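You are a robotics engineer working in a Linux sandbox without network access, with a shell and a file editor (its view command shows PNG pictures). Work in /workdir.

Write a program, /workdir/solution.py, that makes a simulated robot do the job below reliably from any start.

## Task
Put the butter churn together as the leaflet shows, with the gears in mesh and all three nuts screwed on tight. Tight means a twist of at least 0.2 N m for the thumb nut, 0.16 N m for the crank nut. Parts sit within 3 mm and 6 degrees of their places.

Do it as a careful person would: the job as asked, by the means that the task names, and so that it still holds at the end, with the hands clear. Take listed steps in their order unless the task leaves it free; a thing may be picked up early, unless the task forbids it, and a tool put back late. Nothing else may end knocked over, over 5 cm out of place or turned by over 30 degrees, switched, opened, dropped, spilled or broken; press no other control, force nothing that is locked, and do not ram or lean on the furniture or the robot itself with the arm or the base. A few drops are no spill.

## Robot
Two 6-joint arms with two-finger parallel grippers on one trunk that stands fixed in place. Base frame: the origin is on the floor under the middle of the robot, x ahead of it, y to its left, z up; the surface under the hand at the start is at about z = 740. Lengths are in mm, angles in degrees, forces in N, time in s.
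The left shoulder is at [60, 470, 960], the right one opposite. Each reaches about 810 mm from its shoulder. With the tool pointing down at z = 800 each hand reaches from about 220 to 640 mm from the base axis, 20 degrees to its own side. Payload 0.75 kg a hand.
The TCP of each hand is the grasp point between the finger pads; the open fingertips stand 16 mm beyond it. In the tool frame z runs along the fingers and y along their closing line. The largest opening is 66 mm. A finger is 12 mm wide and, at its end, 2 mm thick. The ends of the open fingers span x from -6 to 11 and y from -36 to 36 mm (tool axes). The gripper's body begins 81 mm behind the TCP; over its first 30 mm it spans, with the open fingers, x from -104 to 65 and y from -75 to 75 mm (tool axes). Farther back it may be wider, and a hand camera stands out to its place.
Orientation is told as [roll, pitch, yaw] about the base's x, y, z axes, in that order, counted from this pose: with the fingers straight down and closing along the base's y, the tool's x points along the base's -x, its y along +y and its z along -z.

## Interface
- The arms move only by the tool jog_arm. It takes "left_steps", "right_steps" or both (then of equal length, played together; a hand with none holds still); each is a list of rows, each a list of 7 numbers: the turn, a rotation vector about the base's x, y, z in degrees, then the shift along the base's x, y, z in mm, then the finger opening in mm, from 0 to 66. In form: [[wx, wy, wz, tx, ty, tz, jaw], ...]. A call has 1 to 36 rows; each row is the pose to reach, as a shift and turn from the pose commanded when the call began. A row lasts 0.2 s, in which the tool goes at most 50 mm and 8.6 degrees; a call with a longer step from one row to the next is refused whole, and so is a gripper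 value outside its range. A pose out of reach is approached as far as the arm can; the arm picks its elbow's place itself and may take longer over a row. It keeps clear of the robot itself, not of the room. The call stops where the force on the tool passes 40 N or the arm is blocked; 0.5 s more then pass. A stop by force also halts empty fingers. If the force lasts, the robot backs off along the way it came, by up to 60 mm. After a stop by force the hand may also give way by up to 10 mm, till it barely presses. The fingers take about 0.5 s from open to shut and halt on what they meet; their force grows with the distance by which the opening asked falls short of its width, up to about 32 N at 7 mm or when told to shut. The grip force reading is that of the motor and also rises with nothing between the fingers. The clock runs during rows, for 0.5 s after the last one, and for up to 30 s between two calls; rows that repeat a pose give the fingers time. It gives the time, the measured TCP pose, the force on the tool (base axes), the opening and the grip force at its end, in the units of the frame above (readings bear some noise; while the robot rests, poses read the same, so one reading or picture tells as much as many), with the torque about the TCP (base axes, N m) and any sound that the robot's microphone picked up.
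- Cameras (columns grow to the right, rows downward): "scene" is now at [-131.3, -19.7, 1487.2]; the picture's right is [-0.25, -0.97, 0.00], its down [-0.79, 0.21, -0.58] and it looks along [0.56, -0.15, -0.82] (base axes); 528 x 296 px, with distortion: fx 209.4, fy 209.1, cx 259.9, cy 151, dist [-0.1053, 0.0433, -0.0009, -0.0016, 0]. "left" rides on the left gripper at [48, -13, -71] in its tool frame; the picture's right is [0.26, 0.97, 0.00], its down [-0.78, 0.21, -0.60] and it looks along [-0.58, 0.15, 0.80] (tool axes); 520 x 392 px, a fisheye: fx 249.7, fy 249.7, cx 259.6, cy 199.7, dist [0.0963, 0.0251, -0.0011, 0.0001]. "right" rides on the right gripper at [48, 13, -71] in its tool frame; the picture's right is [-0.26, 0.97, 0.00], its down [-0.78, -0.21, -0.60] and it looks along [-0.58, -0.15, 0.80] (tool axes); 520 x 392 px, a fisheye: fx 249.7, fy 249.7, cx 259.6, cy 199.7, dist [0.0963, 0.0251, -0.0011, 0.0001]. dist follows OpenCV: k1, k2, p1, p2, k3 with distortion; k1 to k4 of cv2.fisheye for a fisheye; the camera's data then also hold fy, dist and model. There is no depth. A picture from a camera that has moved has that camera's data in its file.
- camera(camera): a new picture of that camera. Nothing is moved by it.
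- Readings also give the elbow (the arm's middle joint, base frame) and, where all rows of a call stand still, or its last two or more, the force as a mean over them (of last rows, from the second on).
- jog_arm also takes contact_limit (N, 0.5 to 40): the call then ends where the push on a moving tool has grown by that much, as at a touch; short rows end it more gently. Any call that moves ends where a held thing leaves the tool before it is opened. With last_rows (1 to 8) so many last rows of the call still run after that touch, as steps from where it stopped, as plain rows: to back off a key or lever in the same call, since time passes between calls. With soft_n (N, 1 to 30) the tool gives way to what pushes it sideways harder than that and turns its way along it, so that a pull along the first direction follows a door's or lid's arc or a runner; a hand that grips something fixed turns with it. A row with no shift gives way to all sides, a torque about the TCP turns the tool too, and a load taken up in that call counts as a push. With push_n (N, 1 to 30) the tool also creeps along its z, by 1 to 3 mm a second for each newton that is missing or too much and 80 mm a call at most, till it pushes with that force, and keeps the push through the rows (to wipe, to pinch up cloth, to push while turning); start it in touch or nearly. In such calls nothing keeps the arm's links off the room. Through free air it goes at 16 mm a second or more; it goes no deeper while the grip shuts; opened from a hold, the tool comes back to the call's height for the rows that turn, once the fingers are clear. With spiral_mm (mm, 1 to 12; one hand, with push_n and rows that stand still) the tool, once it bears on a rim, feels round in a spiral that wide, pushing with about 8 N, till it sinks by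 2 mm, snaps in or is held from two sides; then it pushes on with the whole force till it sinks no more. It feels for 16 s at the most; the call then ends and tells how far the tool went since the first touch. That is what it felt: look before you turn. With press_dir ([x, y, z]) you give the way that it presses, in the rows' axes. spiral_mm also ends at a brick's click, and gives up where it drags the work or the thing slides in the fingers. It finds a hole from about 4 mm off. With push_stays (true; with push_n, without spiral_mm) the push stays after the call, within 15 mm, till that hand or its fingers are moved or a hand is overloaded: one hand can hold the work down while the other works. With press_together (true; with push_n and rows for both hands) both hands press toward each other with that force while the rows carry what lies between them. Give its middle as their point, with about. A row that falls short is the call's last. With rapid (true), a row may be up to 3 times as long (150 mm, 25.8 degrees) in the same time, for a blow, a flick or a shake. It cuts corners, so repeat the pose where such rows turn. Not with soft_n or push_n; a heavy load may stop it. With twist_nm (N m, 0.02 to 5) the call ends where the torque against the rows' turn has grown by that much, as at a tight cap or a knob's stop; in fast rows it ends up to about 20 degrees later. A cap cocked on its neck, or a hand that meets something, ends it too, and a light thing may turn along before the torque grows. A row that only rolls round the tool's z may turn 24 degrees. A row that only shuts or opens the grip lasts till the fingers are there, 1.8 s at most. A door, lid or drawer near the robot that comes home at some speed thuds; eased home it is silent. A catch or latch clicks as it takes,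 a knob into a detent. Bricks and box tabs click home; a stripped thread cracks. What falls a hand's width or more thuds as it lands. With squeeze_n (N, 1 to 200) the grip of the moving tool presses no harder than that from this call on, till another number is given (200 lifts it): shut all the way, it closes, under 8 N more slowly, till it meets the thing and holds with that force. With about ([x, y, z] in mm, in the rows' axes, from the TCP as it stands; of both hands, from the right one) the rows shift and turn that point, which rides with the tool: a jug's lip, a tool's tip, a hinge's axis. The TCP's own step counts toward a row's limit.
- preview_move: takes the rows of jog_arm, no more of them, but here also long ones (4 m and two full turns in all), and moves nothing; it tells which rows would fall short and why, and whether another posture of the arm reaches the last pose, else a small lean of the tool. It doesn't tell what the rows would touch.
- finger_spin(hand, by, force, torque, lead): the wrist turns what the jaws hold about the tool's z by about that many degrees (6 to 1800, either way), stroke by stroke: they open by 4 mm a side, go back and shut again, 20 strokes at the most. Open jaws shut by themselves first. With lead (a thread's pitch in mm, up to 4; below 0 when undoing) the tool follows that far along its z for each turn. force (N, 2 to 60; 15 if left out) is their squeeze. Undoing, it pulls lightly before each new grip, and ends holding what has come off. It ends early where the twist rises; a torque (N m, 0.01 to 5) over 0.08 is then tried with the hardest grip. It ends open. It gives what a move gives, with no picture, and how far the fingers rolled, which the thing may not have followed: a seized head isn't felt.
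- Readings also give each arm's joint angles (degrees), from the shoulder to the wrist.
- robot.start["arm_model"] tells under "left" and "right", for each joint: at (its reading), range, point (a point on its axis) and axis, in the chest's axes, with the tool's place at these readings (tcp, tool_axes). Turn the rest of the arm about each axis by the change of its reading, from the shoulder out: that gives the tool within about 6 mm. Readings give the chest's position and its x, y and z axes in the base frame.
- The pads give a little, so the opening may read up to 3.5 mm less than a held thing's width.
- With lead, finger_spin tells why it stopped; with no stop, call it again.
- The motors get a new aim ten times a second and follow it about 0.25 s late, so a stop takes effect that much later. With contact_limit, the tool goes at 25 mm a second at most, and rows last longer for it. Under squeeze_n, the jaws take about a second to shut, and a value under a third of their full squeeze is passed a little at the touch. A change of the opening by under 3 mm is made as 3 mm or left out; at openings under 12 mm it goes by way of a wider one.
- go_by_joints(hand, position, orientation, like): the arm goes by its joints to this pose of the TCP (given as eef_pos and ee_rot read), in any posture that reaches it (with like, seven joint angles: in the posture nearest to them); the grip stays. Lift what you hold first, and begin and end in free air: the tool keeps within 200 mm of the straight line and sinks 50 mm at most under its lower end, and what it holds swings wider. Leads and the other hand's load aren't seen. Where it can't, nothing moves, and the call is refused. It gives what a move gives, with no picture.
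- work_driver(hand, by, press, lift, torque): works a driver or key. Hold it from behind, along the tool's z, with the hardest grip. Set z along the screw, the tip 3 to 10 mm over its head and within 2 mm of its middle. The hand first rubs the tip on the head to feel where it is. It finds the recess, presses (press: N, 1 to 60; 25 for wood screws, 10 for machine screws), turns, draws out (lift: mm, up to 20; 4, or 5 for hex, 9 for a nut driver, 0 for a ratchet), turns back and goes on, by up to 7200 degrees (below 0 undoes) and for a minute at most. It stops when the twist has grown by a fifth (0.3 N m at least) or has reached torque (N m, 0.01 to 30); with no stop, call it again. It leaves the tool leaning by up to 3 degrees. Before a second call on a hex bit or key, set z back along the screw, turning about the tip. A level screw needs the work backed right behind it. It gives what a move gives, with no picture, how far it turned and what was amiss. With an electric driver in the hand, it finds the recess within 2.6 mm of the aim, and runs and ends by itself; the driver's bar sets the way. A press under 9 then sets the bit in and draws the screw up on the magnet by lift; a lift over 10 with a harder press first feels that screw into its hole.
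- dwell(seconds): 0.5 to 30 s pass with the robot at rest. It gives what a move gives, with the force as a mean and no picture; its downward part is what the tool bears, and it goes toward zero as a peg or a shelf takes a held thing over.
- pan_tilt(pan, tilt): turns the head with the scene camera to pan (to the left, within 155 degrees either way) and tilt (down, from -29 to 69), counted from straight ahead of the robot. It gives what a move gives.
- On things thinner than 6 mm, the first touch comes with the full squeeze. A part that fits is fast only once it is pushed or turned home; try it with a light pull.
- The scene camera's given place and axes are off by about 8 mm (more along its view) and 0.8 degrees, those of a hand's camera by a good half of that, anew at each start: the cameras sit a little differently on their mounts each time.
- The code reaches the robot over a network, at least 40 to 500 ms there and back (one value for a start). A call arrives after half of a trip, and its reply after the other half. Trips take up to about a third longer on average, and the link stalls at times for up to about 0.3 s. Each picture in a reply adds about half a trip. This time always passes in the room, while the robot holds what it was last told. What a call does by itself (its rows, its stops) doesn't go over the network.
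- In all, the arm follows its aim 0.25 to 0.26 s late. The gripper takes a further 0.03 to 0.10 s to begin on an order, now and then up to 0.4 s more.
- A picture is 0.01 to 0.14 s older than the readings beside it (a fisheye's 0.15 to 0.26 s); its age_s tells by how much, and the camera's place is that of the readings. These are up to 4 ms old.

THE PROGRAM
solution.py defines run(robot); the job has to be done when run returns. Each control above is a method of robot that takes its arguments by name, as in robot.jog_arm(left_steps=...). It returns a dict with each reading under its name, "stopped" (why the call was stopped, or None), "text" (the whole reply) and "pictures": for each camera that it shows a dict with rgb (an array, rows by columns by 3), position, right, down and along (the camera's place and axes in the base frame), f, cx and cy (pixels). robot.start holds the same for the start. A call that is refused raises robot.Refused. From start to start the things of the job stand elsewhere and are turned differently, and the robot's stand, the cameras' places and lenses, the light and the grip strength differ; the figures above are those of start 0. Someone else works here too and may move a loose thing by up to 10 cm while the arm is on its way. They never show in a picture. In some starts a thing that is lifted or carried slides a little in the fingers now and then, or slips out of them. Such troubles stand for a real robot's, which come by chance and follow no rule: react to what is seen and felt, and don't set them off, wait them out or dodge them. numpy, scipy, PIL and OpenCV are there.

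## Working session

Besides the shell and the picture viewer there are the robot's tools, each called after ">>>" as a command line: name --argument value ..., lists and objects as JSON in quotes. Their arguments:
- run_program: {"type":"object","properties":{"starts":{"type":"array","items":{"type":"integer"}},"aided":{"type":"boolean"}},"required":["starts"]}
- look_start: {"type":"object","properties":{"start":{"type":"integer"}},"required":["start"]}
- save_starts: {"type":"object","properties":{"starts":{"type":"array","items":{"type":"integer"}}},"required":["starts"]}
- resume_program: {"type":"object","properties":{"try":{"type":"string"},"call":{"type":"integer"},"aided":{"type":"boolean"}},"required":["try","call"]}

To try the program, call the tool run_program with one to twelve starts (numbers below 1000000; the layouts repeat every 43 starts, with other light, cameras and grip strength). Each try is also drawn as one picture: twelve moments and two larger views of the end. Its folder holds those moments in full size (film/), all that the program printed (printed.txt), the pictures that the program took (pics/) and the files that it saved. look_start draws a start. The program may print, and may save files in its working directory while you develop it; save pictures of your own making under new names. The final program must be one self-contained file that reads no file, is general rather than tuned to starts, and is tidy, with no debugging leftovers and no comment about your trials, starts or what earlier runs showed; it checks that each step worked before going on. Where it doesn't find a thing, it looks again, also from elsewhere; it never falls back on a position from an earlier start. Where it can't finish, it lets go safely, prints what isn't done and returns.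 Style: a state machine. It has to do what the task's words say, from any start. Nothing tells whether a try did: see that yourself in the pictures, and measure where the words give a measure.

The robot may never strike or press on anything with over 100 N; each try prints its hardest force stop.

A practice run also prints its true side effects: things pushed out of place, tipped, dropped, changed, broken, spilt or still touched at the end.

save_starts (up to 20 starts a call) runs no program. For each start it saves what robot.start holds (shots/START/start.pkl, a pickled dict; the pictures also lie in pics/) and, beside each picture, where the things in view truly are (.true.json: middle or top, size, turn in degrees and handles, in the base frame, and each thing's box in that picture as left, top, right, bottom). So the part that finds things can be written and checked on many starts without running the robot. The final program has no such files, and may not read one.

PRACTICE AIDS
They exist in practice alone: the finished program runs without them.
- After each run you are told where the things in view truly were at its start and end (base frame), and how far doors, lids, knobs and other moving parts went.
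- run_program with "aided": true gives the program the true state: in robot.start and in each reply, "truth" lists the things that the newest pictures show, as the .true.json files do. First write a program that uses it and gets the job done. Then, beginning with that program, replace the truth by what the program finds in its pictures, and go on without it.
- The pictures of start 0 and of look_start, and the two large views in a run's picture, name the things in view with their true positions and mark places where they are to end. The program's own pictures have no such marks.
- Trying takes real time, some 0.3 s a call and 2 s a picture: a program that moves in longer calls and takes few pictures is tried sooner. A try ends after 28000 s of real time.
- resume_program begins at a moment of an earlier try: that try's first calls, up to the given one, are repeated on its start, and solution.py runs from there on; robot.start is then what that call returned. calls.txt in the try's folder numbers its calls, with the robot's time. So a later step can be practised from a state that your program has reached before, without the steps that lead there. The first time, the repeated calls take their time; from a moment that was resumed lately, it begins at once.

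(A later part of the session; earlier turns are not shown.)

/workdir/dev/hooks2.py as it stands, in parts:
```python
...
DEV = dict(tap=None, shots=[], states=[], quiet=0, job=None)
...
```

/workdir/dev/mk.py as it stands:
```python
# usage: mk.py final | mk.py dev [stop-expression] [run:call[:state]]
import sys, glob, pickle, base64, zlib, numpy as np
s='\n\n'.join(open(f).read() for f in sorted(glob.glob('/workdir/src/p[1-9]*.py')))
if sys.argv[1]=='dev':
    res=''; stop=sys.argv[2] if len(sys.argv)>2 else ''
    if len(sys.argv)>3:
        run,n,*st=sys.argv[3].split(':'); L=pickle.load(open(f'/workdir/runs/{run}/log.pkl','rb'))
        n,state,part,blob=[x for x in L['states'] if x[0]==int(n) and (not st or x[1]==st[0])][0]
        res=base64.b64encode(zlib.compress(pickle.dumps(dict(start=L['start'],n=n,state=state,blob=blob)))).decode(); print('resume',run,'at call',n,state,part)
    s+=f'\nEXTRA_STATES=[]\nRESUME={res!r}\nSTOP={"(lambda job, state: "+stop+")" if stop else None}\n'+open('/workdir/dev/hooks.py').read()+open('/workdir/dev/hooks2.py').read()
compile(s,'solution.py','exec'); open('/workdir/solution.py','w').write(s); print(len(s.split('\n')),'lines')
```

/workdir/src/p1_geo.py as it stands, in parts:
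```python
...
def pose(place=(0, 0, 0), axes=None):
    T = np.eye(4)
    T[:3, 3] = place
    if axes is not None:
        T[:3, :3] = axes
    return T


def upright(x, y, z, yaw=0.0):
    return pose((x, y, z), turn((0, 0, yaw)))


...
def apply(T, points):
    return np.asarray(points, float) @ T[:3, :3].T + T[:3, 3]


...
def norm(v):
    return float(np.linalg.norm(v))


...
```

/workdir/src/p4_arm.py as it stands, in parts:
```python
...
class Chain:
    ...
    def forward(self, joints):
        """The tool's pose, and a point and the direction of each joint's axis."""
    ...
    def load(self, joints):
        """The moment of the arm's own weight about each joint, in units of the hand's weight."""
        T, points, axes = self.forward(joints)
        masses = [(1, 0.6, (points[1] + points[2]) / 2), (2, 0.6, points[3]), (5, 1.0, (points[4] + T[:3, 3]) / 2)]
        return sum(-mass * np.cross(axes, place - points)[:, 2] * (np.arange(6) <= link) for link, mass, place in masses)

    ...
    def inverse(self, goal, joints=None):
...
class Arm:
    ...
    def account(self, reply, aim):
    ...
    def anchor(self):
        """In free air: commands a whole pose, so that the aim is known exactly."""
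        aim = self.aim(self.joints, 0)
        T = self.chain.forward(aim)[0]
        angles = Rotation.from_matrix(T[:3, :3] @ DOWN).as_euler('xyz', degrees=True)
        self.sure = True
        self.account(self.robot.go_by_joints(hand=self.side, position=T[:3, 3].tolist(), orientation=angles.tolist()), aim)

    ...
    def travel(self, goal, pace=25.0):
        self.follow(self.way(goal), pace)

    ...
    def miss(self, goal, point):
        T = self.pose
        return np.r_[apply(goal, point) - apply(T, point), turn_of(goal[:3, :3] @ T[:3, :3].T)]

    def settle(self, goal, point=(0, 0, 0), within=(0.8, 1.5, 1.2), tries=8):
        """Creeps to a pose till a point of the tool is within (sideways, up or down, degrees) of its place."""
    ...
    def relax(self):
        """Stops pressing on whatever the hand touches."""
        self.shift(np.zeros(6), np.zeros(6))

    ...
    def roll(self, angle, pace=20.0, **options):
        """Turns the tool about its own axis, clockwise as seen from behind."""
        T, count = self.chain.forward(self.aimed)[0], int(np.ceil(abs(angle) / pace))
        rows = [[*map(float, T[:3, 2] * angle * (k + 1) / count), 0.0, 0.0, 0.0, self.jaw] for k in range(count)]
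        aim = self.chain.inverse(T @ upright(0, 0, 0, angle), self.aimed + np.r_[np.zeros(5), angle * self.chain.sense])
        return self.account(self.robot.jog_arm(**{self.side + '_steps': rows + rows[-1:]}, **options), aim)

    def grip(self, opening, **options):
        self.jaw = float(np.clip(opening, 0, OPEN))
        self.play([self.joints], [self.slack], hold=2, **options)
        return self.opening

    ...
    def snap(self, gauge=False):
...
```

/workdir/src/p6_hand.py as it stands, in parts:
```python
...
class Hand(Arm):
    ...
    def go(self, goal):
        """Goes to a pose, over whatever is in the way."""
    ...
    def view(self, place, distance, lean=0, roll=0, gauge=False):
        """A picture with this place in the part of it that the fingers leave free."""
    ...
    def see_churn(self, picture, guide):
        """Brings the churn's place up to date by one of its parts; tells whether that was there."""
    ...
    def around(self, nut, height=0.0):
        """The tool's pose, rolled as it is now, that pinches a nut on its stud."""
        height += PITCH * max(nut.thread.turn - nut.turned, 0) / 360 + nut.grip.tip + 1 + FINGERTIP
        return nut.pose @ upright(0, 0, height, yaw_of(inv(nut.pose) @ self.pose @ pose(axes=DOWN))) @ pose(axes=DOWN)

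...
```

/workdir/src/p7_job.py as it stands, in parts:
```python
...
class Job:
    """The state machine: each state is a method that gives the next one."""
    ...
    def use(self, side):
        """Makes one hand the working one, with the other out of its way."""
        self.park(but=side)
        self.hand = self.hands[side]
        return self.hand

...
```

```bash
cd /workdir; cat dev/hooks.py | head -80; ls runs | tr '\n' ' '; python3 - <<'E'
import pickle,glob
for d in sorted(glob.glob('runs/*/log.pkl')):
    try: L=pickle.load(open(d,'rb'))
    except Exception as e: continue
    log=L['log'] if isinstance(L,dict) else L
    m=[0,0]
    for e in log:
        for x in (e if isinstance(e,(list,tuple)) else e.values()):
            if isinstance(x,dict) and 'right_grasp_force' in x: m=[max(m[0],x['left_grasp_force']),max(m[1],x['right_grasp_force'])]
    if max(m)>10: print(d[5:-8],m,end='; ')
E
```

```text
# ---------------------------------------------------------------- dev hooks
import pickle, time, traceback, base64, zlib, os
np.set_printoptions(suppress=True, linewidth=200, precision=2)
class Tap:
    """logs every call"""
    def __init__(s, robot, n=0):
        s.r = robot; s.start = robot.start; s.n = n; s.log = []; s.Refused = robot.Refused; s.truth = robot.start.get('truth'); s.time = robot.start.get('time_s')
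    def __getattr__(s, name):
        if name.startswith('__') or name == 'r': raise AttributeError(name)
        def call(**kw):
            s.n += 1
            rep = getattr(s.r, name)(**kw)
            s.log.append(dict(n=s.n, name=name, kw=kw, rep={k: v for k, v in rep.items() if k != 'pictures'}))
            if rep.get('truth'): s.truth = rep['truth']
            s.time = rep.get('time_s', s.time)
            return rep
        return call
    def __getstate__(s): return dict(n=s.n)
    def __setstate__(s, d): s.__dict__.update(d)
TRUE = {'frame': ('churn frame', (0.66, 0), 90), 'bridge': ('churn bridge', (-10, 0), 90), 'large gear': ('large gear', (0, 0), 90), 'small gear': ('small gear', (0, 0), 90),
        'first thumb nut': ('thumb nut', (0, 0), 0), 'second thumb nut': ('thumb nut', (0, 0), 0), 'crank nut': ('crank nut', (0, 0), 0), 'crank': ('crank', (3, 0), 0),
        'lid': ('churn lid', (0, 0), 0), 'jar': ('churn jar', (0, 0), 0), 'paddle': ('churn paddle', (0, 0), 0)}
def true_items(truth, name):
    return [t for t in (truth or []) if t['name'] == TRUE[name][0]]
def true_pose(truth, name, near=None):
    L = true_items(truth, name)
    if not L: return None
    t = L[-1] if name.startswith('second') else L[0]
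    if near is not None: t = min(L, key=lambda t: norm(np.array(t['centre']) - near))
    _, c, dy = TRUE[name]
    return upright(t['centre'][0], t['centre'][1], t['foot_top_z'][0], t['yaw'] + dy) @ pose((-c[0], -c[1], 0))
def brief(T): return f'({T[0,3]:.1f},{T[1,3]:.1f},{T[2,3]:.1f} yaw {yaw_of(T):.1f} tilt {tilt_of(T):.1f})'
def told(truth, name): return [(t['centre'][:2], t['foot_top_z'], t['yaw'], t['tilt']) for t in true_items(truth, name)]
def extra(r): return [l for l in r['text'].split('\n') if not l.startswith(('left_', 'right_', 'chest', 'head', 'time', 'left joints', 'right joints', 'stops so far'))]
002_start1 003_start0 004_start0 005_start0 005_start6 006_start0 006_start6 007_start0 008_start0 009_start0 010_start0 011_start0 012_start0 013_start0 014_start0 015_start0 016_start0 017_start0 018_start0 019_start0 020_start0 021_start0 022_start0 023_start0 024_start1 024_start15 024_start3 024_start43 024_start7 024_start8 025_start0 025_start1 025_start12 025_start15 025_start2 025_start3 026_start1 026_start15 005_start0 [25.2, 25.3]; 005_start6 [25.5, 25.8]; 006_start0 [0.3, 25.7]; 006_start6 [0.2, 26.3]; 007_start0 [32.4, 32.1]; 008_start0 [32.6, 32.4]; 011_start0 [32.5, 0.2]; 016_start0 [32.5, 0.1]; 017_start0 [0.2, 32.5]; 018_start0 [0.2, 32.1]; 019_start0 [0.1, 32.1]; 020_start0 [0.2, 32.6]; 021_start0 [0.2, 32.2]; 022_start0 [0.2, 32.9]; 023_start0 [0.2, 32.7]; 026_start1 [33.6, 33.7]; 026_start15 [21.6, 21.5]; 
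```

```bash
cd /workdir; cat src/p3_sight.py; sed -n 335,345p runs/026_start15/calls.txt | cut -c1-150
```

```text
# ---------------------------------------------------------------- pictures

class Picture:
    """One camera picture with its lens."""

    def __init__(self, data):
        self.rgb = np.ascontiguousarray(data['rgb'])
        self.image = cv2.GaussianBlur(self.rgb.astype(np.float32), (0, 0), 0.6)
        self.focal = np.array([data['f'], data.get('fy', data['f'])], float)
        self.centre = np.array([data['cx'], data['cy']], float)
        self.dist = np.asarray(data['dist'], float)
        self.fisheye = data['model'] == 'fisheye'
        axes = np.array([data['right'], data['down'], data['along']], float).T
        self.told = pose(data['position'], Rotation.from_matrix(axes).as_matrix())
        self.size = np.array(self.rgb.shape[1::-1])
        self.free = np.ones(self.rgb.shape[:2], np.uint8)
        self.maps = {}

    def project(self, points):
        """Pixels of points given in the camera's axes."""
        x, y, z = np.moveaxis(np.asarray(points, float), -1, 0)
        k = self.dist
        if self.fisheye:
            r = np.hypot(x, y) + 1e-12
            t = np.minimum(np.arctan2(r, z), 1.6)
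            t2 = t * t
            scale = t * (1 + t2 * (k[0] + t2 * (k[1] + t2 * (k[2] + t2 * k[3])))) / r
            flat = np.stack([x * scale, y * scale], -1)
        else:
            x, y = x / np.maximum(z, 1e-3), y / np.maximum(z, 1e-3)
            r2 = x * x + y * y
            scale = 1 + r2 * (k[0] + r2 * (k[1] + r2 * k[4]))
            flat = np.stack([x * scale + 2 * k[2] * x * y + k[3] * (r2 + 2 * x * x),
                             y * scale + k[2] * (r2 + 2 * y * y) + 2 * k[3] * x * y], -1)
        return flat * self.focal + self.centre

    def rays(self, pixels):
        flat = ((np.asarray(pixels, float) - self.centre) / self.focal).reshape(-1, 1, 2)
        undo = cv2.fisheye.undistortPoints if self.fisheye else cv2.undistortPoints
        flat = undo(flat, np.eye(3), self.dist).reshape(-1, 2)
        return unit(np.c_[flat, np.ones(len(flat))])

    def shows(self, pixels, border=3):
        inside = ((pixels > border) & (pixels < self.size - 1 - border)).all(-1)
        spots = np.clip(np.round(pixels).astype(int), 0, self.size - 1)
        return inside & (self.free[spots[..., 1], spots[..., 0]] > 0)

    def sample(self, pixels, image=None):
        grid = pixels.astype(np.float32).reshape(len(pixels), -1, 2)
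        values = cv2.remap(self.image if image is None else image, grid[..., 0], grid[..., 1],
                           cv2.INTER_LINEAR, borderMode=cv2.BORDER_REPLICATE)
        return values.reshape(pixels.shape[:-1] + values.shape[2:])

    def normals(self, points, directions):
        pixels = self.project(points)
        along = self.project(points + 0.05 * directions) - pixels
        along /= np.linalg.norm(along, axis=-1, keepdims=True) + 1e-12
        return pixels, np.stack([-along[..., 1], along[..., 0]], -1)

    def edge_table(self, pixels, normals, reach, lines):
        """For each half pixel across each point: the offset and strength of the likeliest edge near there."""
        offsets = np.arange(-reach - 1.0, reach + 1.01, 0.5, dtype=np.float32)
        along = np.c_[normals[:, 1], -normals[:, 0]]
        line = pixels[:, None] + offsets[None, :, None] * normals[:, None]
        before, middle, after = (self.sample(line + k * along[:, None]) for k in (-0.8, 0, 0.8))
        profile = (before + middle + after) / 3
        slope = np.linalg.norm(profile[:, 2:] - profile[:, :-2], axis=-1)
        if lines.any():
            grey = profile[lines].mean(-1)
            slope[lines] = 3 * (cv2.GaussianBlur(grey, (15, 1), 4) - cv2.GaussianBlur(grey, (5, 1), 1))[:, 1:-1]
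        askew = np.linalg.norm(after - before, axis=-1)[:, 2:-2] / 1.6
        left, top, right = slope[:, :-2], slope[:, 1:-1], slope[:, 2:]
        offsets = offsets[2:-2]
        strength = ((top >= left) & (top > right) & (top > 2.5)) * top ** 3 / (top ** 2 + 2 * askew ** 2 + 1e-6)
        exact = offsets + 0.25 * np.clip((left - right) / np.minimum(left - 2 * top + right, -1e-6), -1, 1)
        nearness = 1 / (1 + (offsets[:, None] - offsets) ** 2)
        best = ((strength / (strength + 8))[:, None, :] * nearness).argmax(2)
        return np.take_along_axis(exact, best, 1), np.take_along_axis(strength, best, 1)

    def grain(self, blur):
        """Map of the edges' directions, as the cosine and sine of twice their normal's angle."""
        if blur not in self.maps:
            smooth = cv2.GaussianBlur(self.image, (0, 0), 0.7)
            gx, gy = cv2.Sobel(smooth, -1, 1, 0) / 8, cv2.Sobel(smooth, -1, 0, 1) / 8
            xx, xy, yy = (gx * gx).sum(2), (gx * gy).sum(2), (gy * gy).sum(2)
            field = np.dstack([xx - yy, 2 * xy]) * (self.free / (xx + yy + 16))[..., None]
            self.maps[blur] = cv2.GaussianBlur(field, (0, 0), blur)
        return self.maps[blur]

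    def tint(self, colour, blur):
        """Map from 0 to 1 of how well each pixel has the colour."""
        if (colour, blur) not in self.maps:
            match = np.clip(colour(*np.moveaxis(self.image, -1, 0)), 0, 1)
            self.maps[colour, blur] = cv2.GaussianBlur(match, (0, 0), blur)
        return self.maps[colour, blur]

    def mask(self, shape, T):
        """Marks what a near shape covers."""
        covered = np.zeros_like(self.free)
        for solid in shape.solids:
            corners = np.vstack([solid.low, solid.high])
            points = np.vstack([a + np.linspace(0, 1, 7)[:, None] * (corners - a)[:, None] for a in corners])
            pixels = np.clip(self.project(apply(T, points.reshape(-1, 3))), -2000, 2000)
            cv2.fillConvexPoly(covered, cv2.convexHull(np.round(pixels).astype(np.int32)), 1)
        self.free = 1 - cv2.dilate(covered, np.ones((5, 5), np.uint8))
        self.maps = {}


# ---------------------------------------------------------------- fitting shapes to pictures
# Poses are in the camera's axes here; a doubt is the covariance of a step in the shape's own axes.

PROBE = 0.01
PROBES = [nudge(step) for step in PROBE * np.eye(6)]


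def outline(picture, shape, T, screens=(), whole=False):
    """The shape's edge points that should show, with their directions and tags."""
    eye = inv(T)[:3, 3]
    points, directions, tags = shape.edges(eye)
    keep = np.ones(len(points), bool) if whole else picture.shows(picture.project(apply(T, points)))
    keep[keep] = ~shape.hides(points[keep], eye)
    for other, U in screens:
        keep[keep] = ~other.hides(apply(inv(U) @ T, points[keep]), inv(U)[:3, 3])
    return points[keep], directions[keep], tags[keep]


def contour_sides(shape, T, points, directions):
    """For each edge point: 1 or -1 where the shape fills only that side of it, else 0."""
    eye = inv(T)[:3, 3]
    across = unit(np.cross(points - eye, directions))
    filled = [shape.hides(eye + 4 * (points + side * across - eye), eye, 0) for side in (0.7, -0.7)]
    return filled[0].astype(int) - filled[1]


def sketch(picture, shape, T, screens, count):
    """A sample of the shape's edge points, with their directions and the sides on which its colour lies."""
    points, directions, tags = outline(picture, shape, T, screens, whole=True)
    chosen = np.random.default_rng(0).permutation(len(points))[:count]
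    points, directions = points[chosen], directions[chosen]
    return points, directions, contour_sides(shape, T, points, directions) * shape.painted(tags[chosen])


def likeness(picture, pixels, normals, sides, colour, blur, edges=1.0):
    """For each point: how well the picture shows an edge there, with the colour on its filled side."""
    field = picture.sample(pixels, picture.grain(blur))
    nx, ny = normals[..., 0], normals[..., 1]
    match = edges * (field[..., 0] * (nx * nx - ny * ny) + field[..., 1] * 2 * nx * ny) * np.sqrt(blur)
    if colour:
        tint, gap = picture.tint(colour, blur), (1 + blur) * normals
        ahead, behind = picture.sample(pixels + gap, tint), picture.sample(pixels - gap, tint)
        match = match + 1.5 * sides * (ahead - behind) + 0.15 * (sides == 0) * (ahead + behind)
    return match * picture.shows(pixels)


def hunt(picture, shape, colour, T, doubt, screens=(), tries=150, edges=1.0):
    """The pose within the doubt at which the shape's edges and colour match best."""
    random = np.random.default_rng(0)
    values, axes = np.linalg.eigh(doubt)
    scale = axes * np.sqrt(values)
    middle, width, merit = np.zeros(6), np.eye(6), 0.0
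    for round_ in range(12):
        if round_ % 4 == 0:
            points, directions, sides = sketch(picture, shape, T @ nudge(scale @ middle), screens, 160)
            if len(points) < 8:
                return T, 0.0
        draws = middle + random.standard_normal((tries, 6)) @ width.T
        draws[0] = middle
        steps = draws @ scale.T
        turns = T[:3, :3] @ Rotation.from_rotvec(steps[:, 3:], degrees=True).as_matrix()
        placed = points @ turns.transpose(0, 2, 1) + apply(T, steps[:, :3])[:, None]
        pixels, normals = picture.normals(placed, directions @ turns.transpose(0, 2, 1))
        scatter = np.sqrt(np.mean(((pixels - pixels[0]) * normals).sum(-1) ** 2))
        blur = min((1, 2, 4, 8), key=lambda b: abs(np.log(b * 3 / (scatter + 0.1))))
        merits = likeness(picture, pixels, normals, sides, colour, blur, edges).mean(1) - 0.003 * (draws ** 2).sum(1)
        elite = draws[np.argsort(-merits)[:max(10, tries // 12)]]
        width = np.linalg.cholesky(0.45 * width @ width.T + 0.55 * np.cov(elite.T))
        middle, merit = elite.mean(0), float(merits.max())
    return T @ nudge(scale @ middle), merit


def sweep(picture, shape, colour, spots, height, yaws, count=5):
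    """The likeliest poses of an upright shape among these spots and yaws, in the base frame."""
    view, best = inv(picture.camera), np.full((len(spots), 2), -1.0)
    cells = np.unique(spots // 120, axis=0, return_inverse=True)[1].ravel()
    for cell, yaw in itertools.product(np.unique(cells), yaws):
        members = np.flatnonzero(cells == cell)
        if colour and shape.radius < 100:
            hearts = apply(view, apply(upright(0, 0, height, yaw), shape.heart) + np.c_[spots[members], 0 * members])
            members = members[picture.sample(picture.project(hearts)[None], picture.tint(colour, 4))[0] > 0.1]
        if not len(members):
            continue
        middle = spots[members].mean(0)
        T = view @ upright(*middle, height, yaw)
        points, directions, sides = sketch(picture, shape, T, (), 90)
        placed = apply(T, points)
        normals = picture.normals(placed, directions @ T[:3, :3].T)[1]
        pixels = picture.project(placed + ((spots[members] - middle) @ view[:3, :2].T)[:, None])
        merits = likeness(picture, pixels, normals, sides, colour, 2).mean(1)
        better = merits > best[members, 0]
        best[members[better]] = np.c_[merits, np.full(len(merits), yaw)][better]
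    found = []
    while len(found) < count and len(best) and best[:, 0].max() > 0.25:
        k = best[:, 0].argmax()
        found.append((best[k, 0], upright(*spots[k], height, best[k, 1])))
        best[np.linalg.norm(spots - spots[k], axis=1) < 10 + shape.radius / 3, 0] = -1
    return found


class Fit:
    """A shape drawn onto a picture's edges, from a start that is near the truth."""

    def __init__(self, picture, shape, start, expected, doubt, screens=(), contour=False):
        self.picture, self.expected, self.belief = picture, expected, np.linalg.inv(doubt)
        self.pose, self.support, self.count, self.merit, self.weights = start, 0.0, 0, 0.0, np.zeros((6, 6))
        self.random = np.random.default_rng(0)
        for limit, stages in ((300, ((12, 3.0), (8, 1.5))), (900, ((4, 0), (4, 0)))):
            self.points, self.directions, self.tags = outline(picture, shape, self.pose, screens)
            if contour and len(self.points):
                self.keep(contour_sides(shape, self.pose, self.points, self.directions) != 0)
            if len(self.points) < 12:
                return
            self.keep(self.random.permutation(len(self.points))[:limit])
            for reach, scatter in stages:
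                self.draw(reach, scatter)
        self.count = len(self.points)
        self.matched = (self.strength > 5) & (np.abs(self.offsets) < 0.9)
        self.support = float(self.matched.mean())

    def keep(self, chosen):
        self.points, self.directions, self.tags = self.points[chosen], self.directions[chosen], self.tags[chosen]

    def draw(self, reach, scatter):
        """Lets many poses, scattered by so many pixels, sink onto the edges, and takes the best."""
        T, count = self.pose, len(self.points)
        self.pixels, normals = self.picture.normals(apply(T, self.points), self.directions @ T[:3, :3].T)
        moved = self.picture.project(np.array([apply(T @ step, self.points) for step in PROBES]))
        slopes = ((moved - self.pixels) * normals).sum(-1) / PROBE
        squares = (slopes[:, None] * slopes).reshape(36, count).T
        places, strengths = self.picture.edge_table(self.pixels, normals, reach, self.tags == 'line')
        astray, share = step_of(inv(T) @ self.expected), min(1, 80 / count)
        soft = np.linalg.cholesky(np.linalg.inv(6 * slopes @ slopes.T / count + self.belief * scatter ** 2 + 1e-9 * np.eye(6)))
        steps = np.zeros((1, 6))
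        for width in (scatter, scatter / 2) if scatter else (0,):
            if width:
                steps = np.vstack([steps, np.resize(steps, (60, 6)) + width * self.random.standard_normal((60, 6)) @ soft.T])
            for kernel in np.geomspace(max(width * 0.7, 1), 0.8, 9):
                shifts = steps @ slopes
                cells = np.arange(count), np.clip(np.round(2 * (shifts + reach)).astype(int), 0, places.shape[1] - 1)
                offsets, strength = places[cells] - shifts, strengths[cells]
                clear = share * strength / (strength + 8)
                merits = (clear * np.exp(-offsets ** 2)).sum(1) - 0.15 * ((astray - steps) @ self.belief * (astray - steps)).sum(1)
                weight = 4 * clear / (1 + (offsets / kernel) ** 2) ** 2
                weights = (weight @ squares).reshape(-1, 6, 6)
                pull = (weight * offsets) @ slopes.T + (astray - steps) @ self.belief
                steps = steps + 1.5 * np.linalg.solve(weights + self.belief, pull[..., None])[..., 0]
            order = np.argsort(-merits)
            steps = steps[order[:5]]
        self.pose, self.merit, self.weights = T @ nudge(steps[0]), float(merits[order[0]]), weights[order[0]]
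        self.offsets, self.strength = offsets[order[0]], strength[order[0]]
335 673.5 s jog_arm
336 675.2 s jog_arm
337 679.9 s jog_arm
338 681.0 s jog_arm
339 682.5 s jog_arm
340 686.2 s jog_arm
341 687.7 s jog_arm
342 691.8 s jog_arm
343 706.0 s jog_arm
344 707.1 s jog_arm
345 708.1 s jog_arm
```

```bash
cd /workdir; python3 - <<'E'
import pickle
L=pickle.load(open('runs/026_start15/log.pkl','rb'))['log']
for e in L:
    if e['n'] in (309,310,315,320,337,*range(342,358),365,*range(372,388),391,459,460,461):
        r=e['rep']; T=r.get('truth') or []
        print(e['n'],e['name'],r.get('right_joint angles',[0]*7)[6],r.get('right_opening'),[(t['name'][:11],t['yaw'],t['foot_top_z'][0]) for t in T if t['name'] in('thumb nut','churn frame') and 'yaw' in t])
print([t for t in L[308]['rep']['truth'] if t['name']=='thumb nut'])
print(L[460]['rep']['text'])
E
```

```text
309 camera 0 None [('churn frame', -90.0, 740.0), ('thumb nut', 2.0, 740.0), ('thumb nut', -34.0, 888.0)]
310 jog_arm 157.5 26.3 [('churn frame', -90.0, 740.0), ('thumb nut', 2.0, 740.0), ('thumb nut', 76.0, 887.0)]
315 jog_arm 145.3 27.2 [('churn frame', -90.0, 740.0), ('thumb nut', 2.0, 740.0), ('thumb nut', 134.0, 886.0)]
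320 jog_arm 145.7 27.2 [('churn frame', -90.0, 740.0), ('thumb nut', 2.0, 740.0), ('thumb nut', -168.0, 885.0)]
337 jog_arm 145.5 26.5 [('churn frame', -90.0, 740.0), ('thumb nut', 2.0, 740.0), ('thumb nut', 0.0, 882.0)]
342 jog_arm -39.0 26.3 [('churn frame', -90.0, 740.0), ('thumb nut', 2.0, 740.0), ('thumb nut', -118.0, 881.0)]
343 jog_arm 123.3 26.5 [('churn frame', -90.0, 740.0), ('thumb nut', 2.0, 740.0), ('thumb nut', 83.0, 881.0)]
344 jog_arm 124.0 26.5 [('churn frame', -90.0, 740.0), ('thumb nut', 2.0, 740.0), ('thumb nut', 82.0, 881.0)]
345 jog_arm 125.9 26.5 [('churn frame', -90.0, 740.0), ('thumb nut', 2.0, 740.0), ('thumb nut', 81.0, 881.0)]
346 jog_arm 127.8 26.5 [('churn frame', -90.0, 740.0), ('thumb nut', 2.0, 740.0), ('thumb nut', 81.0, 881.0)]
347 jog_arm 130.1 26.5 [('churn frame', -90.0, 740.0), ('thumb nut', 2.0, 740.0), ('thumb nut', 80.0, 881.0)]
348 jog_arm 132.1 26.6 [('churn frame', -90.0, 740.0), ('thumb nut', 2.0, 740.0), ('thumb nut', 80.0, 881.0)]
349 jog_arm 133.9 26.7 [('churn frame', -90.0, 740.0), ('thumb nut', 2.0, 740.0), ('thumb nut', 80.0, 881.0)]
350 jog_arm 136.3 26.7 [('churn frame', -90.0, 740.0), ('thumb nut', 2.0, 740.0), ('thumb nut', 79.0, 881.0)]
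351 jog_arm 138.4 26.6 [('churn frame', -90.0, 740.0), ('thumb nut', 2.0, 740.0), ('thumb nut', 79.0, 881.0)]
352 jog_arm 140.7 26.3 [('churn frame', -90.0, 740.0), ('thumb nut', 2.0, 740.0), ('thumb nut', 79.0, 881.0)]
353 jog_arm 142.8 26.2 [('churn frame', -90.0, 740.0), ('thumb nut', 2.0, 740.0), ('thumb nut', 79.0, 881.0)]
354 jog_arm 144.5 26.0 [('churn frame', -90.0, 740.0), ('thumb nut', 2.0, 740.0), ('thumb nut', 79.0, 881.0)]
355 jog_arm 146.9 25.9 [('churn frame', -90.0, 740.0), ('thumb nut', 2.0, 740.0), ('thumb nut', 79.0, 881.0)]
356 jog_arm 148.8 25.8 [('churn frame', -90.0, 740.0), ('thumb nut', 2.0, 740.0), ('thumb nut', 79.0, 881.0)]
357 jog_arm 150.7 25.8 [('churn frame', -90.0, 740.0), ('thumb nut', 2.0, 740.0), ('thumb nut', 79.0, 881.0)]
365 camera 0 None [('churn frame', -90.0, 740.0), ('thumb nut', 2.0, 740.0), ('thumb nut', 78.0, 881.0)]
372 jog_arm -157.8 27.2 [('churn frame', -90.0, 740.0), ('thumb nut', 2.0, 740.0), ('thumb nut', 78.0, 881.0)]
373 jog_arm -144.1 26.5 [('churn frame', -90.0, 740.0), ('thumb nut', 2.0, 740.0), ('thumb nut', 78.0, 881.0)]
374 jog_arm -144.0 26.3 [('churn frame', -90.0, 740.0), ('thumb nut', 2.0, 740.0), ('thumb nut', 78.0, 881.0)]
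375 jog_arm -142.2 26.5 [('churn frame', -90.0, 740.0), ('thumb nut', 2.0, 740.0), ('thumb nut', 78.0, 881.0)]
376 jog_arm -140.4 26.5 [('churn frame', -90.0, 740.0), ('thumb nut', 2.0, 740.0), ('thumb nut', 78.0, 881.0)]
377 jog_arm -138.0 26.5 [('churn frame', -90.0, 740.0), ('thumb nut', 2.0, 740.0), ('thumb nut', 78.0, 881.0)]
378 jog_arm -136.2 26.6 [('churn frame', -90.0, 740.0), ('thumb nut', 2.0, 740.0), ('thumb nut', 77.0, 881.0)]
379 jog_arm -133.9 26.7 [('churn frame', -90.0, 740.0), ('thumb nut', 2.0, 740.0), ('thumb nut', 77.0, 881.0)]
380 jog_arm -132.0 26.7 [('churn frame', -90.0, 740.0), ('thumb nut', 2.0, 740.0), ('thumb nut', 77.0, 881.0)]
381 jog_arm -129.4 26.7 [('churn frame', -90.0, 740.0), ('thumb nut', 2.0, 740.0), ('thumb nut', 77.0, 881.0)]
382 jog_arm -127.2 26.5 [('churn frame', -90.0, 740.0), ('thumb nut', 2.0, 740.0), ('thumb nut', 77.0, 881.0)]
383 jog_arm -125.8 26.5 [('churn frame', -90.0, 740.0), ('thumb nut', 2.0, 740.0), ('thumb nut', 77.0, 881.0)]
384 jog_arm -123.5 26.0 [('churn frame', -90.0, 740.0), ('thumb nut', 2.0, 740.0), ('thumb nut', 77.0, 881.0)]
385 jog_arm -121.5 25.9 [('churn frame', -90.0, 740.0), ('thumb nut', 2.0, 740.0), ('thumb nut', 77.0, 881.0)]
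386 jog_arm -119.3 25.8 [('churn frame', -90.0, 740.0), ('thumb nut', 2.0, 740.0), ('thumb nut', 77.0, 881.0)]
387 jog_arm -117.6 25.9 [('churn frame', -90.0, 740.0), ('thumb nut', 2.0, 740.0), ('thumb nut', 76.0, 881.0)]
391 camera 0 None [('churn frame', -91.0, 740.0), ('thumb nut', 2.0, 740.0), ('thumb nut', 76.0, 881.0)]
459 jog_arm -102.9 26.5 [('churn frame', -91.0, 740.0), ('thumb nut', -168.0, 881.0), ('thumb nut', 76.0, 881.0)]
460 jog_arm 67.1 25.9 [('churn frame', -91.0, 740.0), ('thumb nut', 47.0, 881.0), ('thumb nut', 76.0, 881.0)]
461 jog_arm 119.7 0.0 [('churn frame', -91.0, 740.0), ('thumb nut', 44.0, 881.0), ('thumb nut', 76.0, 881.0)]
[{'name': 'thumb nut', 'centre': [647.0, -459.0, 747.0], 'size': [27.0, 27.0, 15.0], 'yaw': 2.0, 'tilt': 0, 'foot_top_z': [740.0, 755.0]}, {'name': 'thumb nut', 'centre': [316.0, -116.0, 896.0], 'size': [27.0, 27.0, 15.0], 'yaw': -34.0, 'tilt': 1, 'foot_top_z': [888.0, 904.0]}]
time_s: 943.0
left_eef_pos: [336.4, 390.3, 1026.7]
left_ee_rot: [5.1, 1.8, -43.2]
left_ft_force: [0.3, 0.4, 0.4]
left_ft_torque: [-0.01, -0.04, 0.01]
left_opening: 65.9
left_grasp_force: 0.1
left_joint angles: [19.9, -13.4, 0.0, 111.0, -5.5, 82.0, -22.7]
left_elbow: [49.0, 474.1, 1265.9]
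right_eef_pos: [304.1, 20.3, 910.4]
right_ee_rot: [0.7, 4.7, -58.2]
right_ft_force: [2.3, 4.2, 2.3]
right_ft_torque: [-0.05, 0.1, -0.05]
right_opening: 0.0
right_grasp_force: 15.0
right_joint angles: [62.1, 40.5, 0.0, 57.3, 3.9, 79.3, 119.7]
right_elbow: [172.1, -258.0, 1150.0]
right joints allow a turn about the tool's z of: [50.0, -290.0]
chest position: [-0.0, 0.1, 960.1]
chest axes: [[1.0, 0.0, 0.0], [0.0, 1.0, 0.0], [0.0, 0.0, 1.0]]
head pan, tilt: [0.0, 47.9]
stopped in row 11 (right hand): the held thing left the tool; the commanded pose is now the measured one
```

```bash
cd /workdir/dev; python3 - <<'E'
s=open('mk.py').read()
s=s.replace("compile(s,","import os\nif os.environ.get('EXP'): s+=open(os.environ['EXP']).read()\ncompile(s,")
open('mk.py','w').write(s)
E
cat > e1.py <<'E'

def nut_yaw(near):
    L=[t for t in DEV['tap'].truth if t['name'] in ('thumb nut','crank nut') and 'yaw' in t]
    f=[t for t in DEV['tap'].truth if t['name']=='churn frame']
    return min(L,key=lambda t:norm(np.array(t['centre'])-near))['yaw'], f[0]['yaw'] if f else None
def raw_roll(h,a,hold=2,**k):
    T=h.chain.forward(h.aimed)[0]
    rows=[[*map(float,T[:3,2]*a),0.0,0.0,0.0,h.jaw]]*(1+hold)
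    aim=h.chain.inverse(T@upright(0,0,0,a),h.aimed+np.r_[np.zeros(5),a*h.chain.sense])
    return h.account(h.robot.jog_arm(right_steps=rows,**k),aim)
def exp(job):
    h,nut=job.use('right'),job.part
    h.see_churn(h.view(apply(nut.pose,nut.shape.heart),140),'bridge')
    h.jaw=40; h.go(h.around(nut,30)); h.travel(h.around(nut,3),10)
    for dx,dz in ((3.5,-4),(0,-4),(3.5,0),(6,-4)):
        h.roll(-60-h.joints[5],23)
        G=h.around(nut,dz)@pose((-dx,0,0))
        h.settle(G,(dx,0,9),(0.6,0.7,1.2)); h.grip(0)
        print('EXP',dx,dz,'open',h.opening,np.round(h.miss(G,(dx,0,9)),1))
        h.snap(); out=[]
        for k in range(16):
            raw_roll(h,3.0); out.append(f"{h.joints[5]:.0f}:{-h.twist*100:.0f}/{h.opening}/{nut_yaw(nut.pose[:3,3])[0]:.0f}")
            if h.opening<20: break
        print('EXP',' '.join(out),nut_yaw(nut.pose[:3,3]))
        h.relax(); h.grip(40); 
        if not h.sure: h.anchor()
        h.settle(h.around(nut,2),(0,0,9),(1,1.5,1.5))
Job.resume=exp
E
EXP=e1.py python3 mk.py dev "" 026_start15:362:resume; python3 - <<'E'
import pickle
L=pickle.load(open('/workdir/runs/026_start1/log.pkl','rb'))['log']
for e in L:
    if e['n'] in (*range(278,285),*range(389,394),*range(560,564),*range(591,597)):
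        r=e['rep']; T=r.get('truth') or []
        print(e['n'],r.get('right_joint angles',[0]*7)[6],r.get('right_opening'),r.get('right_ft_torque'),[(t['name'][:11],t['yaw']) for t in T if t['name'] in('thumb nut','churn frame','crank nut') and 'yaw' in t])
E
```

```text
resume 026_start15 at call 362 resume first thumb nut
2063 lines
278 -30.8 26.2 [-0.11, 0.33, 0.11] [('churn frame', -96.0), ('thumb nut', 31.0), ('thumb nut', -38.0), ('crank nut', -45.0)]
279 130.9 26.2 [0.11, -0.01, -0.21] [('churn frame', -96.0), ('thumb nut', 31.0), ('thumb nut', 164.0), ('crank nut', -45.0)]
280 131.2 26.2 [-0.06, 0.32, 0.32] [('churn frame', -96.0), ('thumb nut', 31.0), ('thumb nut', 164.0), ('crank nut', -45.0)]
281 133.1 26.2 [-0.1, 0.16, 0.41] [('churn frame', -96.0), ('thumb nut', 31.0), ('thumb nut', 164.0), ('crank nut', -45.0)]
282 135.3 26.2 [-0.12, 0.31, 0.45] [('churn frame', -96.0), ('thumb nut', 31.0), ('thumb nut', 163.0), ('crank nut', -45.0)]
283 135.0 26.2 [0.04, 0.15, -0.1] [('churn frame', -96.0), ('thumb nut', 31.0), ('thumb nut', 163.0), ('crank nut', -45.0)]
284 134.9 40.2 [0.11, 0.0, -0.13] [('churn frame', -96.0), ('thumb nut', 31.0), ('thumb nut', 163.0), ('crank nut', -45.0)]
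389 -92.5 26.2 [0.17, -0.06, 0.15] [('churn frame', -96.0), ('thumb nut', 119.0), ('thumb nut', 163.0), ('crank nut', -45.0)]
390 60.8 26.2 [0.16, -0.15, -0.22] [('churn frame', -96.0), ('thumb nut', -30.0), ('thumb nut', 163.0), ('crank nut', -45.0)]
391 61.3 26.2 [-0.03, 0.16, 0.43] [('churn frame', -96.0), ('thumb nut', -30.0), ('thumb nut', 163.0), ('crank nut', -45.0)]
392 62.9 26.2 [-0.12, 0.15, 0.49] [('churn frame', -96.0), ('thumb nut', -30.0), ('thumb nut', 163.0), ('crank nut', -45.0)]
393 63.0 26.2 [0.16, -0.13, -0.11] [('churn frame', -96.0), ('thumb nut', -30.0), ('thumb nut', 163.0), ('crank nut', -45.0)]
560 -131.7 24.6 [0.12, 0.02, 0.14] [('churn frame', -96.0), ('thumb nut', -30.0), ('thumb nut', 163.0), ('crank nut', 99.0)]
561 37.9 24.6 [-0.01, 0.07, 0.33] [('churn frame', -96.0), ('thumb nut', -30.0), ('thumb nut', 163.0), ('crank nut', -65.0)]
562 89.8 0.0 [-0.08, -0.04, -0.12] [('churn frame', -96.0), ('thumb nut', -30.0), ('thumb nut', 163.0), ('crank nut', -74.0)]
563 91.2 0.0 [-0.1, 0.11, 0.1] [('churn frame', -96.0), ('thumb nut', -30.0), ('thumb nut', 163.0), ('crank nut', -74.0)]
591 -157.8 24.6 [0.1, 0.01, -0.04] [('churn frame', -96.0), ('thumb nut', -30.0), ('thumb nut', 163.0), ('crank nut', -74.0)]
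592 -155.7 24.6 [-0.16, 0.01, -0.26] [('churn frame', -96.0), ('thumb nut', -30.0), ('thumb nut', 163.0), ('crank nut', -74.0)]
593 -155.6 24.6 [0.15, -0.01, 0.34] [('churn frame', -96.0), ('thumb nut', -30.0), ('thumb nut', 163.0), ('crank nut', -74.0)]
594 -153.9 24.6 [0.13, 0.01, 0.42] [('churn frame', -96.0), ('thumb nut', -30.0), ('thumb nut', 163.0), ('crank nut', -74.0)]
595 -154.3 24.6 [0.05, -0.08, -0.16] [('churn frame', -96.0), ('thumb nut', -30.0), ('thumb nut', 163.0), ('crank nut', -74.0)]
596 -154.5 35.6 [0.06, -0.04, -0.09] [('churn frame', -96.0), ('thumb nut', -30.0), ('thumb nut', 163.0), ('crank nut', -74.0)]
```

>>> resume_program --try "026_start15" --call 362 --aided true

```text
start 15: the program ran to its end; ended at 883 s after 119 calls; force stops 0; side effects: none; picture: runs/027_start15/film.png
truly, at the start (base frame, mm): churn frame middle [523.0, -60.0, 814.0], turned -90.0 degrees; churn jar middle [562.0, 147.0, 796.0], turned -92.0 degrees; churn paddle middle [568.0, 394.0, 817.0], turned -92.0 degrees; churn lid middle [564.0, 280.0, 759.0], turned -92.0 degrees; churn bridge middle [578.0, -280.0, 768.0], turned -90.0 degrees; small gear middle [455.0, -292.0, 754.0], turned 158.0 degrees; large gear middle [456.0, -228.0, 760.0], turned -90.0 degrees; crank middle [294.0, -324.0, 757.0], turned 64.0 degrees; thumb nut middle [647.0, -459.0, 747.0], turned 2.0 degrees; thumb nut middle [456.0, -350.0, 753.0], turned -171.0 degrees; crank nut middle [494.0, -395.0, 755.0], turned -74.0 degrees; enamel tray middle [518.0, -310.0, 747.0], turned -90.0 degrees; enamel tray middle [564.0, 266.0, 750.0], turned -92.0 degrees
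truly, at the end (base frame, mm): churn frame middle [295.0, -59.0, 814.0], turned -93.0 degrees; churn jar middle [296.0, -60.0, 802.0], turned -136.0 degrees; churn paddle middle [295.0, -60.0, 829.0], turned -156.0 degrees; churn lid middle [296.0, -59.0, 859.0], turned -134.0 degrees; churn bridge middle [285.0, -59.0, 895.0], turned -94.0 degrees; small gear middle [455.0, -293.0, 754.0], turned 158.0 degrees; large gear middle [456.0, -229.0, 760.0], turned -90.0 degrees; crank middle [294.0, -324.0, 757.0], turned 64.0 degrees; thumb nut middle [314.0, -125.0, 888.0], turned 69.0 degrees; crank nut middle [494.0, -396.0, 755.0], turned -74.0 degrees; enamel tray middle [518.0, -311.0, 747.0], turned -90.0 degrees; coffee jug middle [627.0, 600.0, 975.0], turned 0.0 degrees; enamel tray middle [563.0, 266.0, 750.0], turned -92.0 degrees; butter churn leaflet middle [748.0, -60.0, 873.0], turned -90.0 degrees
truly, parts that move: radio tuning knob turns from 0 (shut) to 270 (open) degrees: 0 at the start, 0 to 0 on the way, 0 at the end; radio volume knob turns from 0 (shut) to 270 (open) degrees: 0 at the start, 0 to 0 on the way, 0 at the end
EXP 3.5 -4 open 26.5 [ 0.2  0.1 -0.5 -0.1 -0.3  0.2]
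EXP -56:23/26.5/79 -54:26/26.5/78 -51:37/26.6/78 -48:32/26.7/78 -44:26/27.0/78 -42:24/27.2/77 -38:19/27.2/77 -
EXP 0 -4 open 26.7 [ 0.1  0.1  0.8  0.3 -0.2 -0.2]
EXP -57:17/26.5/76 -55:22/26.5/76 -52:28/26.3/76 -49:27/26.5/76 -46:35/26.6/76 -43:34/26.7/76 -40:33/26.9/75 -
EXP 3.5 0 open 26.9 [-0.2  0.4 -0.3  0.4 -0.  -0.1]
EXP -57:13/26.7/75 -54:23/26.5/75 -51:22/26.5/75 -48:37/26.5/74 -45:30/26.7/74 -42:25/26.9/74 -39:27/27.0/74 -
EXP 6 -4 open 27.0 [-0.4  0.2  0.7 -0.1  0.  -0.2]
EXP -57:17/26.9/73 -54:7/26.6/73 -51:15/26.5/73 -49:28/26.3/73 -45:34/26.5/73 -43:39/26.5/72 -40:38/26.6/72 -3 calls 481 real 100
```

```bash
cd /workdir; grep EXP runs/027_start15/out.txt; ls runs/027_start15/pics | head -20; cat tools/crop.py | head -20
```

```text
EXP 3.5 -4 open 26.5 [ 0.2  0.1 -0.5 -0.1 -0.3  0.2]
EXP -56:23/26.5/79 -54:26/26.5/78 -51:37/26.6/78 -48:32/26.7/78 -44:26/27.0/78 -42:24/27.2/77 -38:19/27.2/77 -36:23/27.0/77 -32:19/26.9/77 -30:12/26.7/77 -26:17/26.5/77 -24:26/26.5/77 -21:32/26.5/77 -18:31/26.7/77 -15:25/26.9/76 -11:26/27.0/76 (76.0, -90.0)
EXP 0 -4 open 26.7 [ 0.1  0.1  0.8  0.3 -0.2 -0.2]
EXP -57:17/26.5/76 -55:22/26.5/76 -52:28/26.3/76 -49:27/26.5/76 -46:35/26.6/76 -43:34/26.7/76 -40:33/26.9/75 -37:23/26.7/75 -34:19/26.5/75 -31:25/26.2/75 -28:26/26.0/75 -25:32/26.0/75 -22:19/26.3/75 -19:17/26.3/75 -16:24/26.3/75 -13:33/26.5/75 (75.0, -90.0)
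EXP 3.5 0 open 26.9 [-0.2  0.4 -0.3  0.4 -0.  -0.1]
EXP -57:13/26.7/75 -54:23/26.5/75 -51:22/26.5/75 -48:37/26.5/74 -45:30/26.7/74 -42:25/26.9/74 -39:27/27.0/74 -36:25/27.2/74 -33:25/27.2/74 -30:18/27.0/74 -27:18/26.7/74 -24:10/26.6/74 -21:28/26.5/74 -19:35/26.5/74 -15:34/26.6/73 -12:36/26.9/73 (73.0, -90.0)
EXP 6 -4 open 27.0 [-0.4  0.2  0.7 -0.1  0.  -0.2]
EXP -57:17/26.9/73 -54:7/26.6/73 -51:15/26.5/73 -49:28/26.3/73 -45:34/26.5/73 -43:39/26.5/72 -40:38/26.6/72 -37:36/26.7/71 -34:24/26.9/71 -30:17/26.7/71 -27:18/26.3/70 -25:27/26.2/70 -21:32/26.0/70 -18:32/26.0/69 -15:29/26.0/69 -12:18/25.3/69 (69.0, -93.0)
410_right.json
410_right.png
421_right.json
421_right.png
453_right.json
453_right.png
482_right.json
482_right.png
508_right.json
508_right.png
import sys
from PIL import Image
# usage: crop.py out cols size file:cx,cy,half ...   (coordinates in the 180-degree-turned picture)
out,cols,S=sys.argv[1],int(sys.argv[2]),int(sys.argv[3])
ims=[]
for a in sys.argv[4:]:
    f,c=a.split(':'); x,y,h=map(int,c.split(','))
    ims.append(Image.open(f).convert('RGB').rotate(180).crop((x-h,y-h,x+h,y+h)).resize((S,S),Image.BICUBIC))
W=Image.new('RGB',(S*cols,S*((len(ims)+cols-1)//cols)))
for k,i in enumerate(ims): W.paste(i,(S*(k%cols),S*(k//cols)))
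W.save(out)
```

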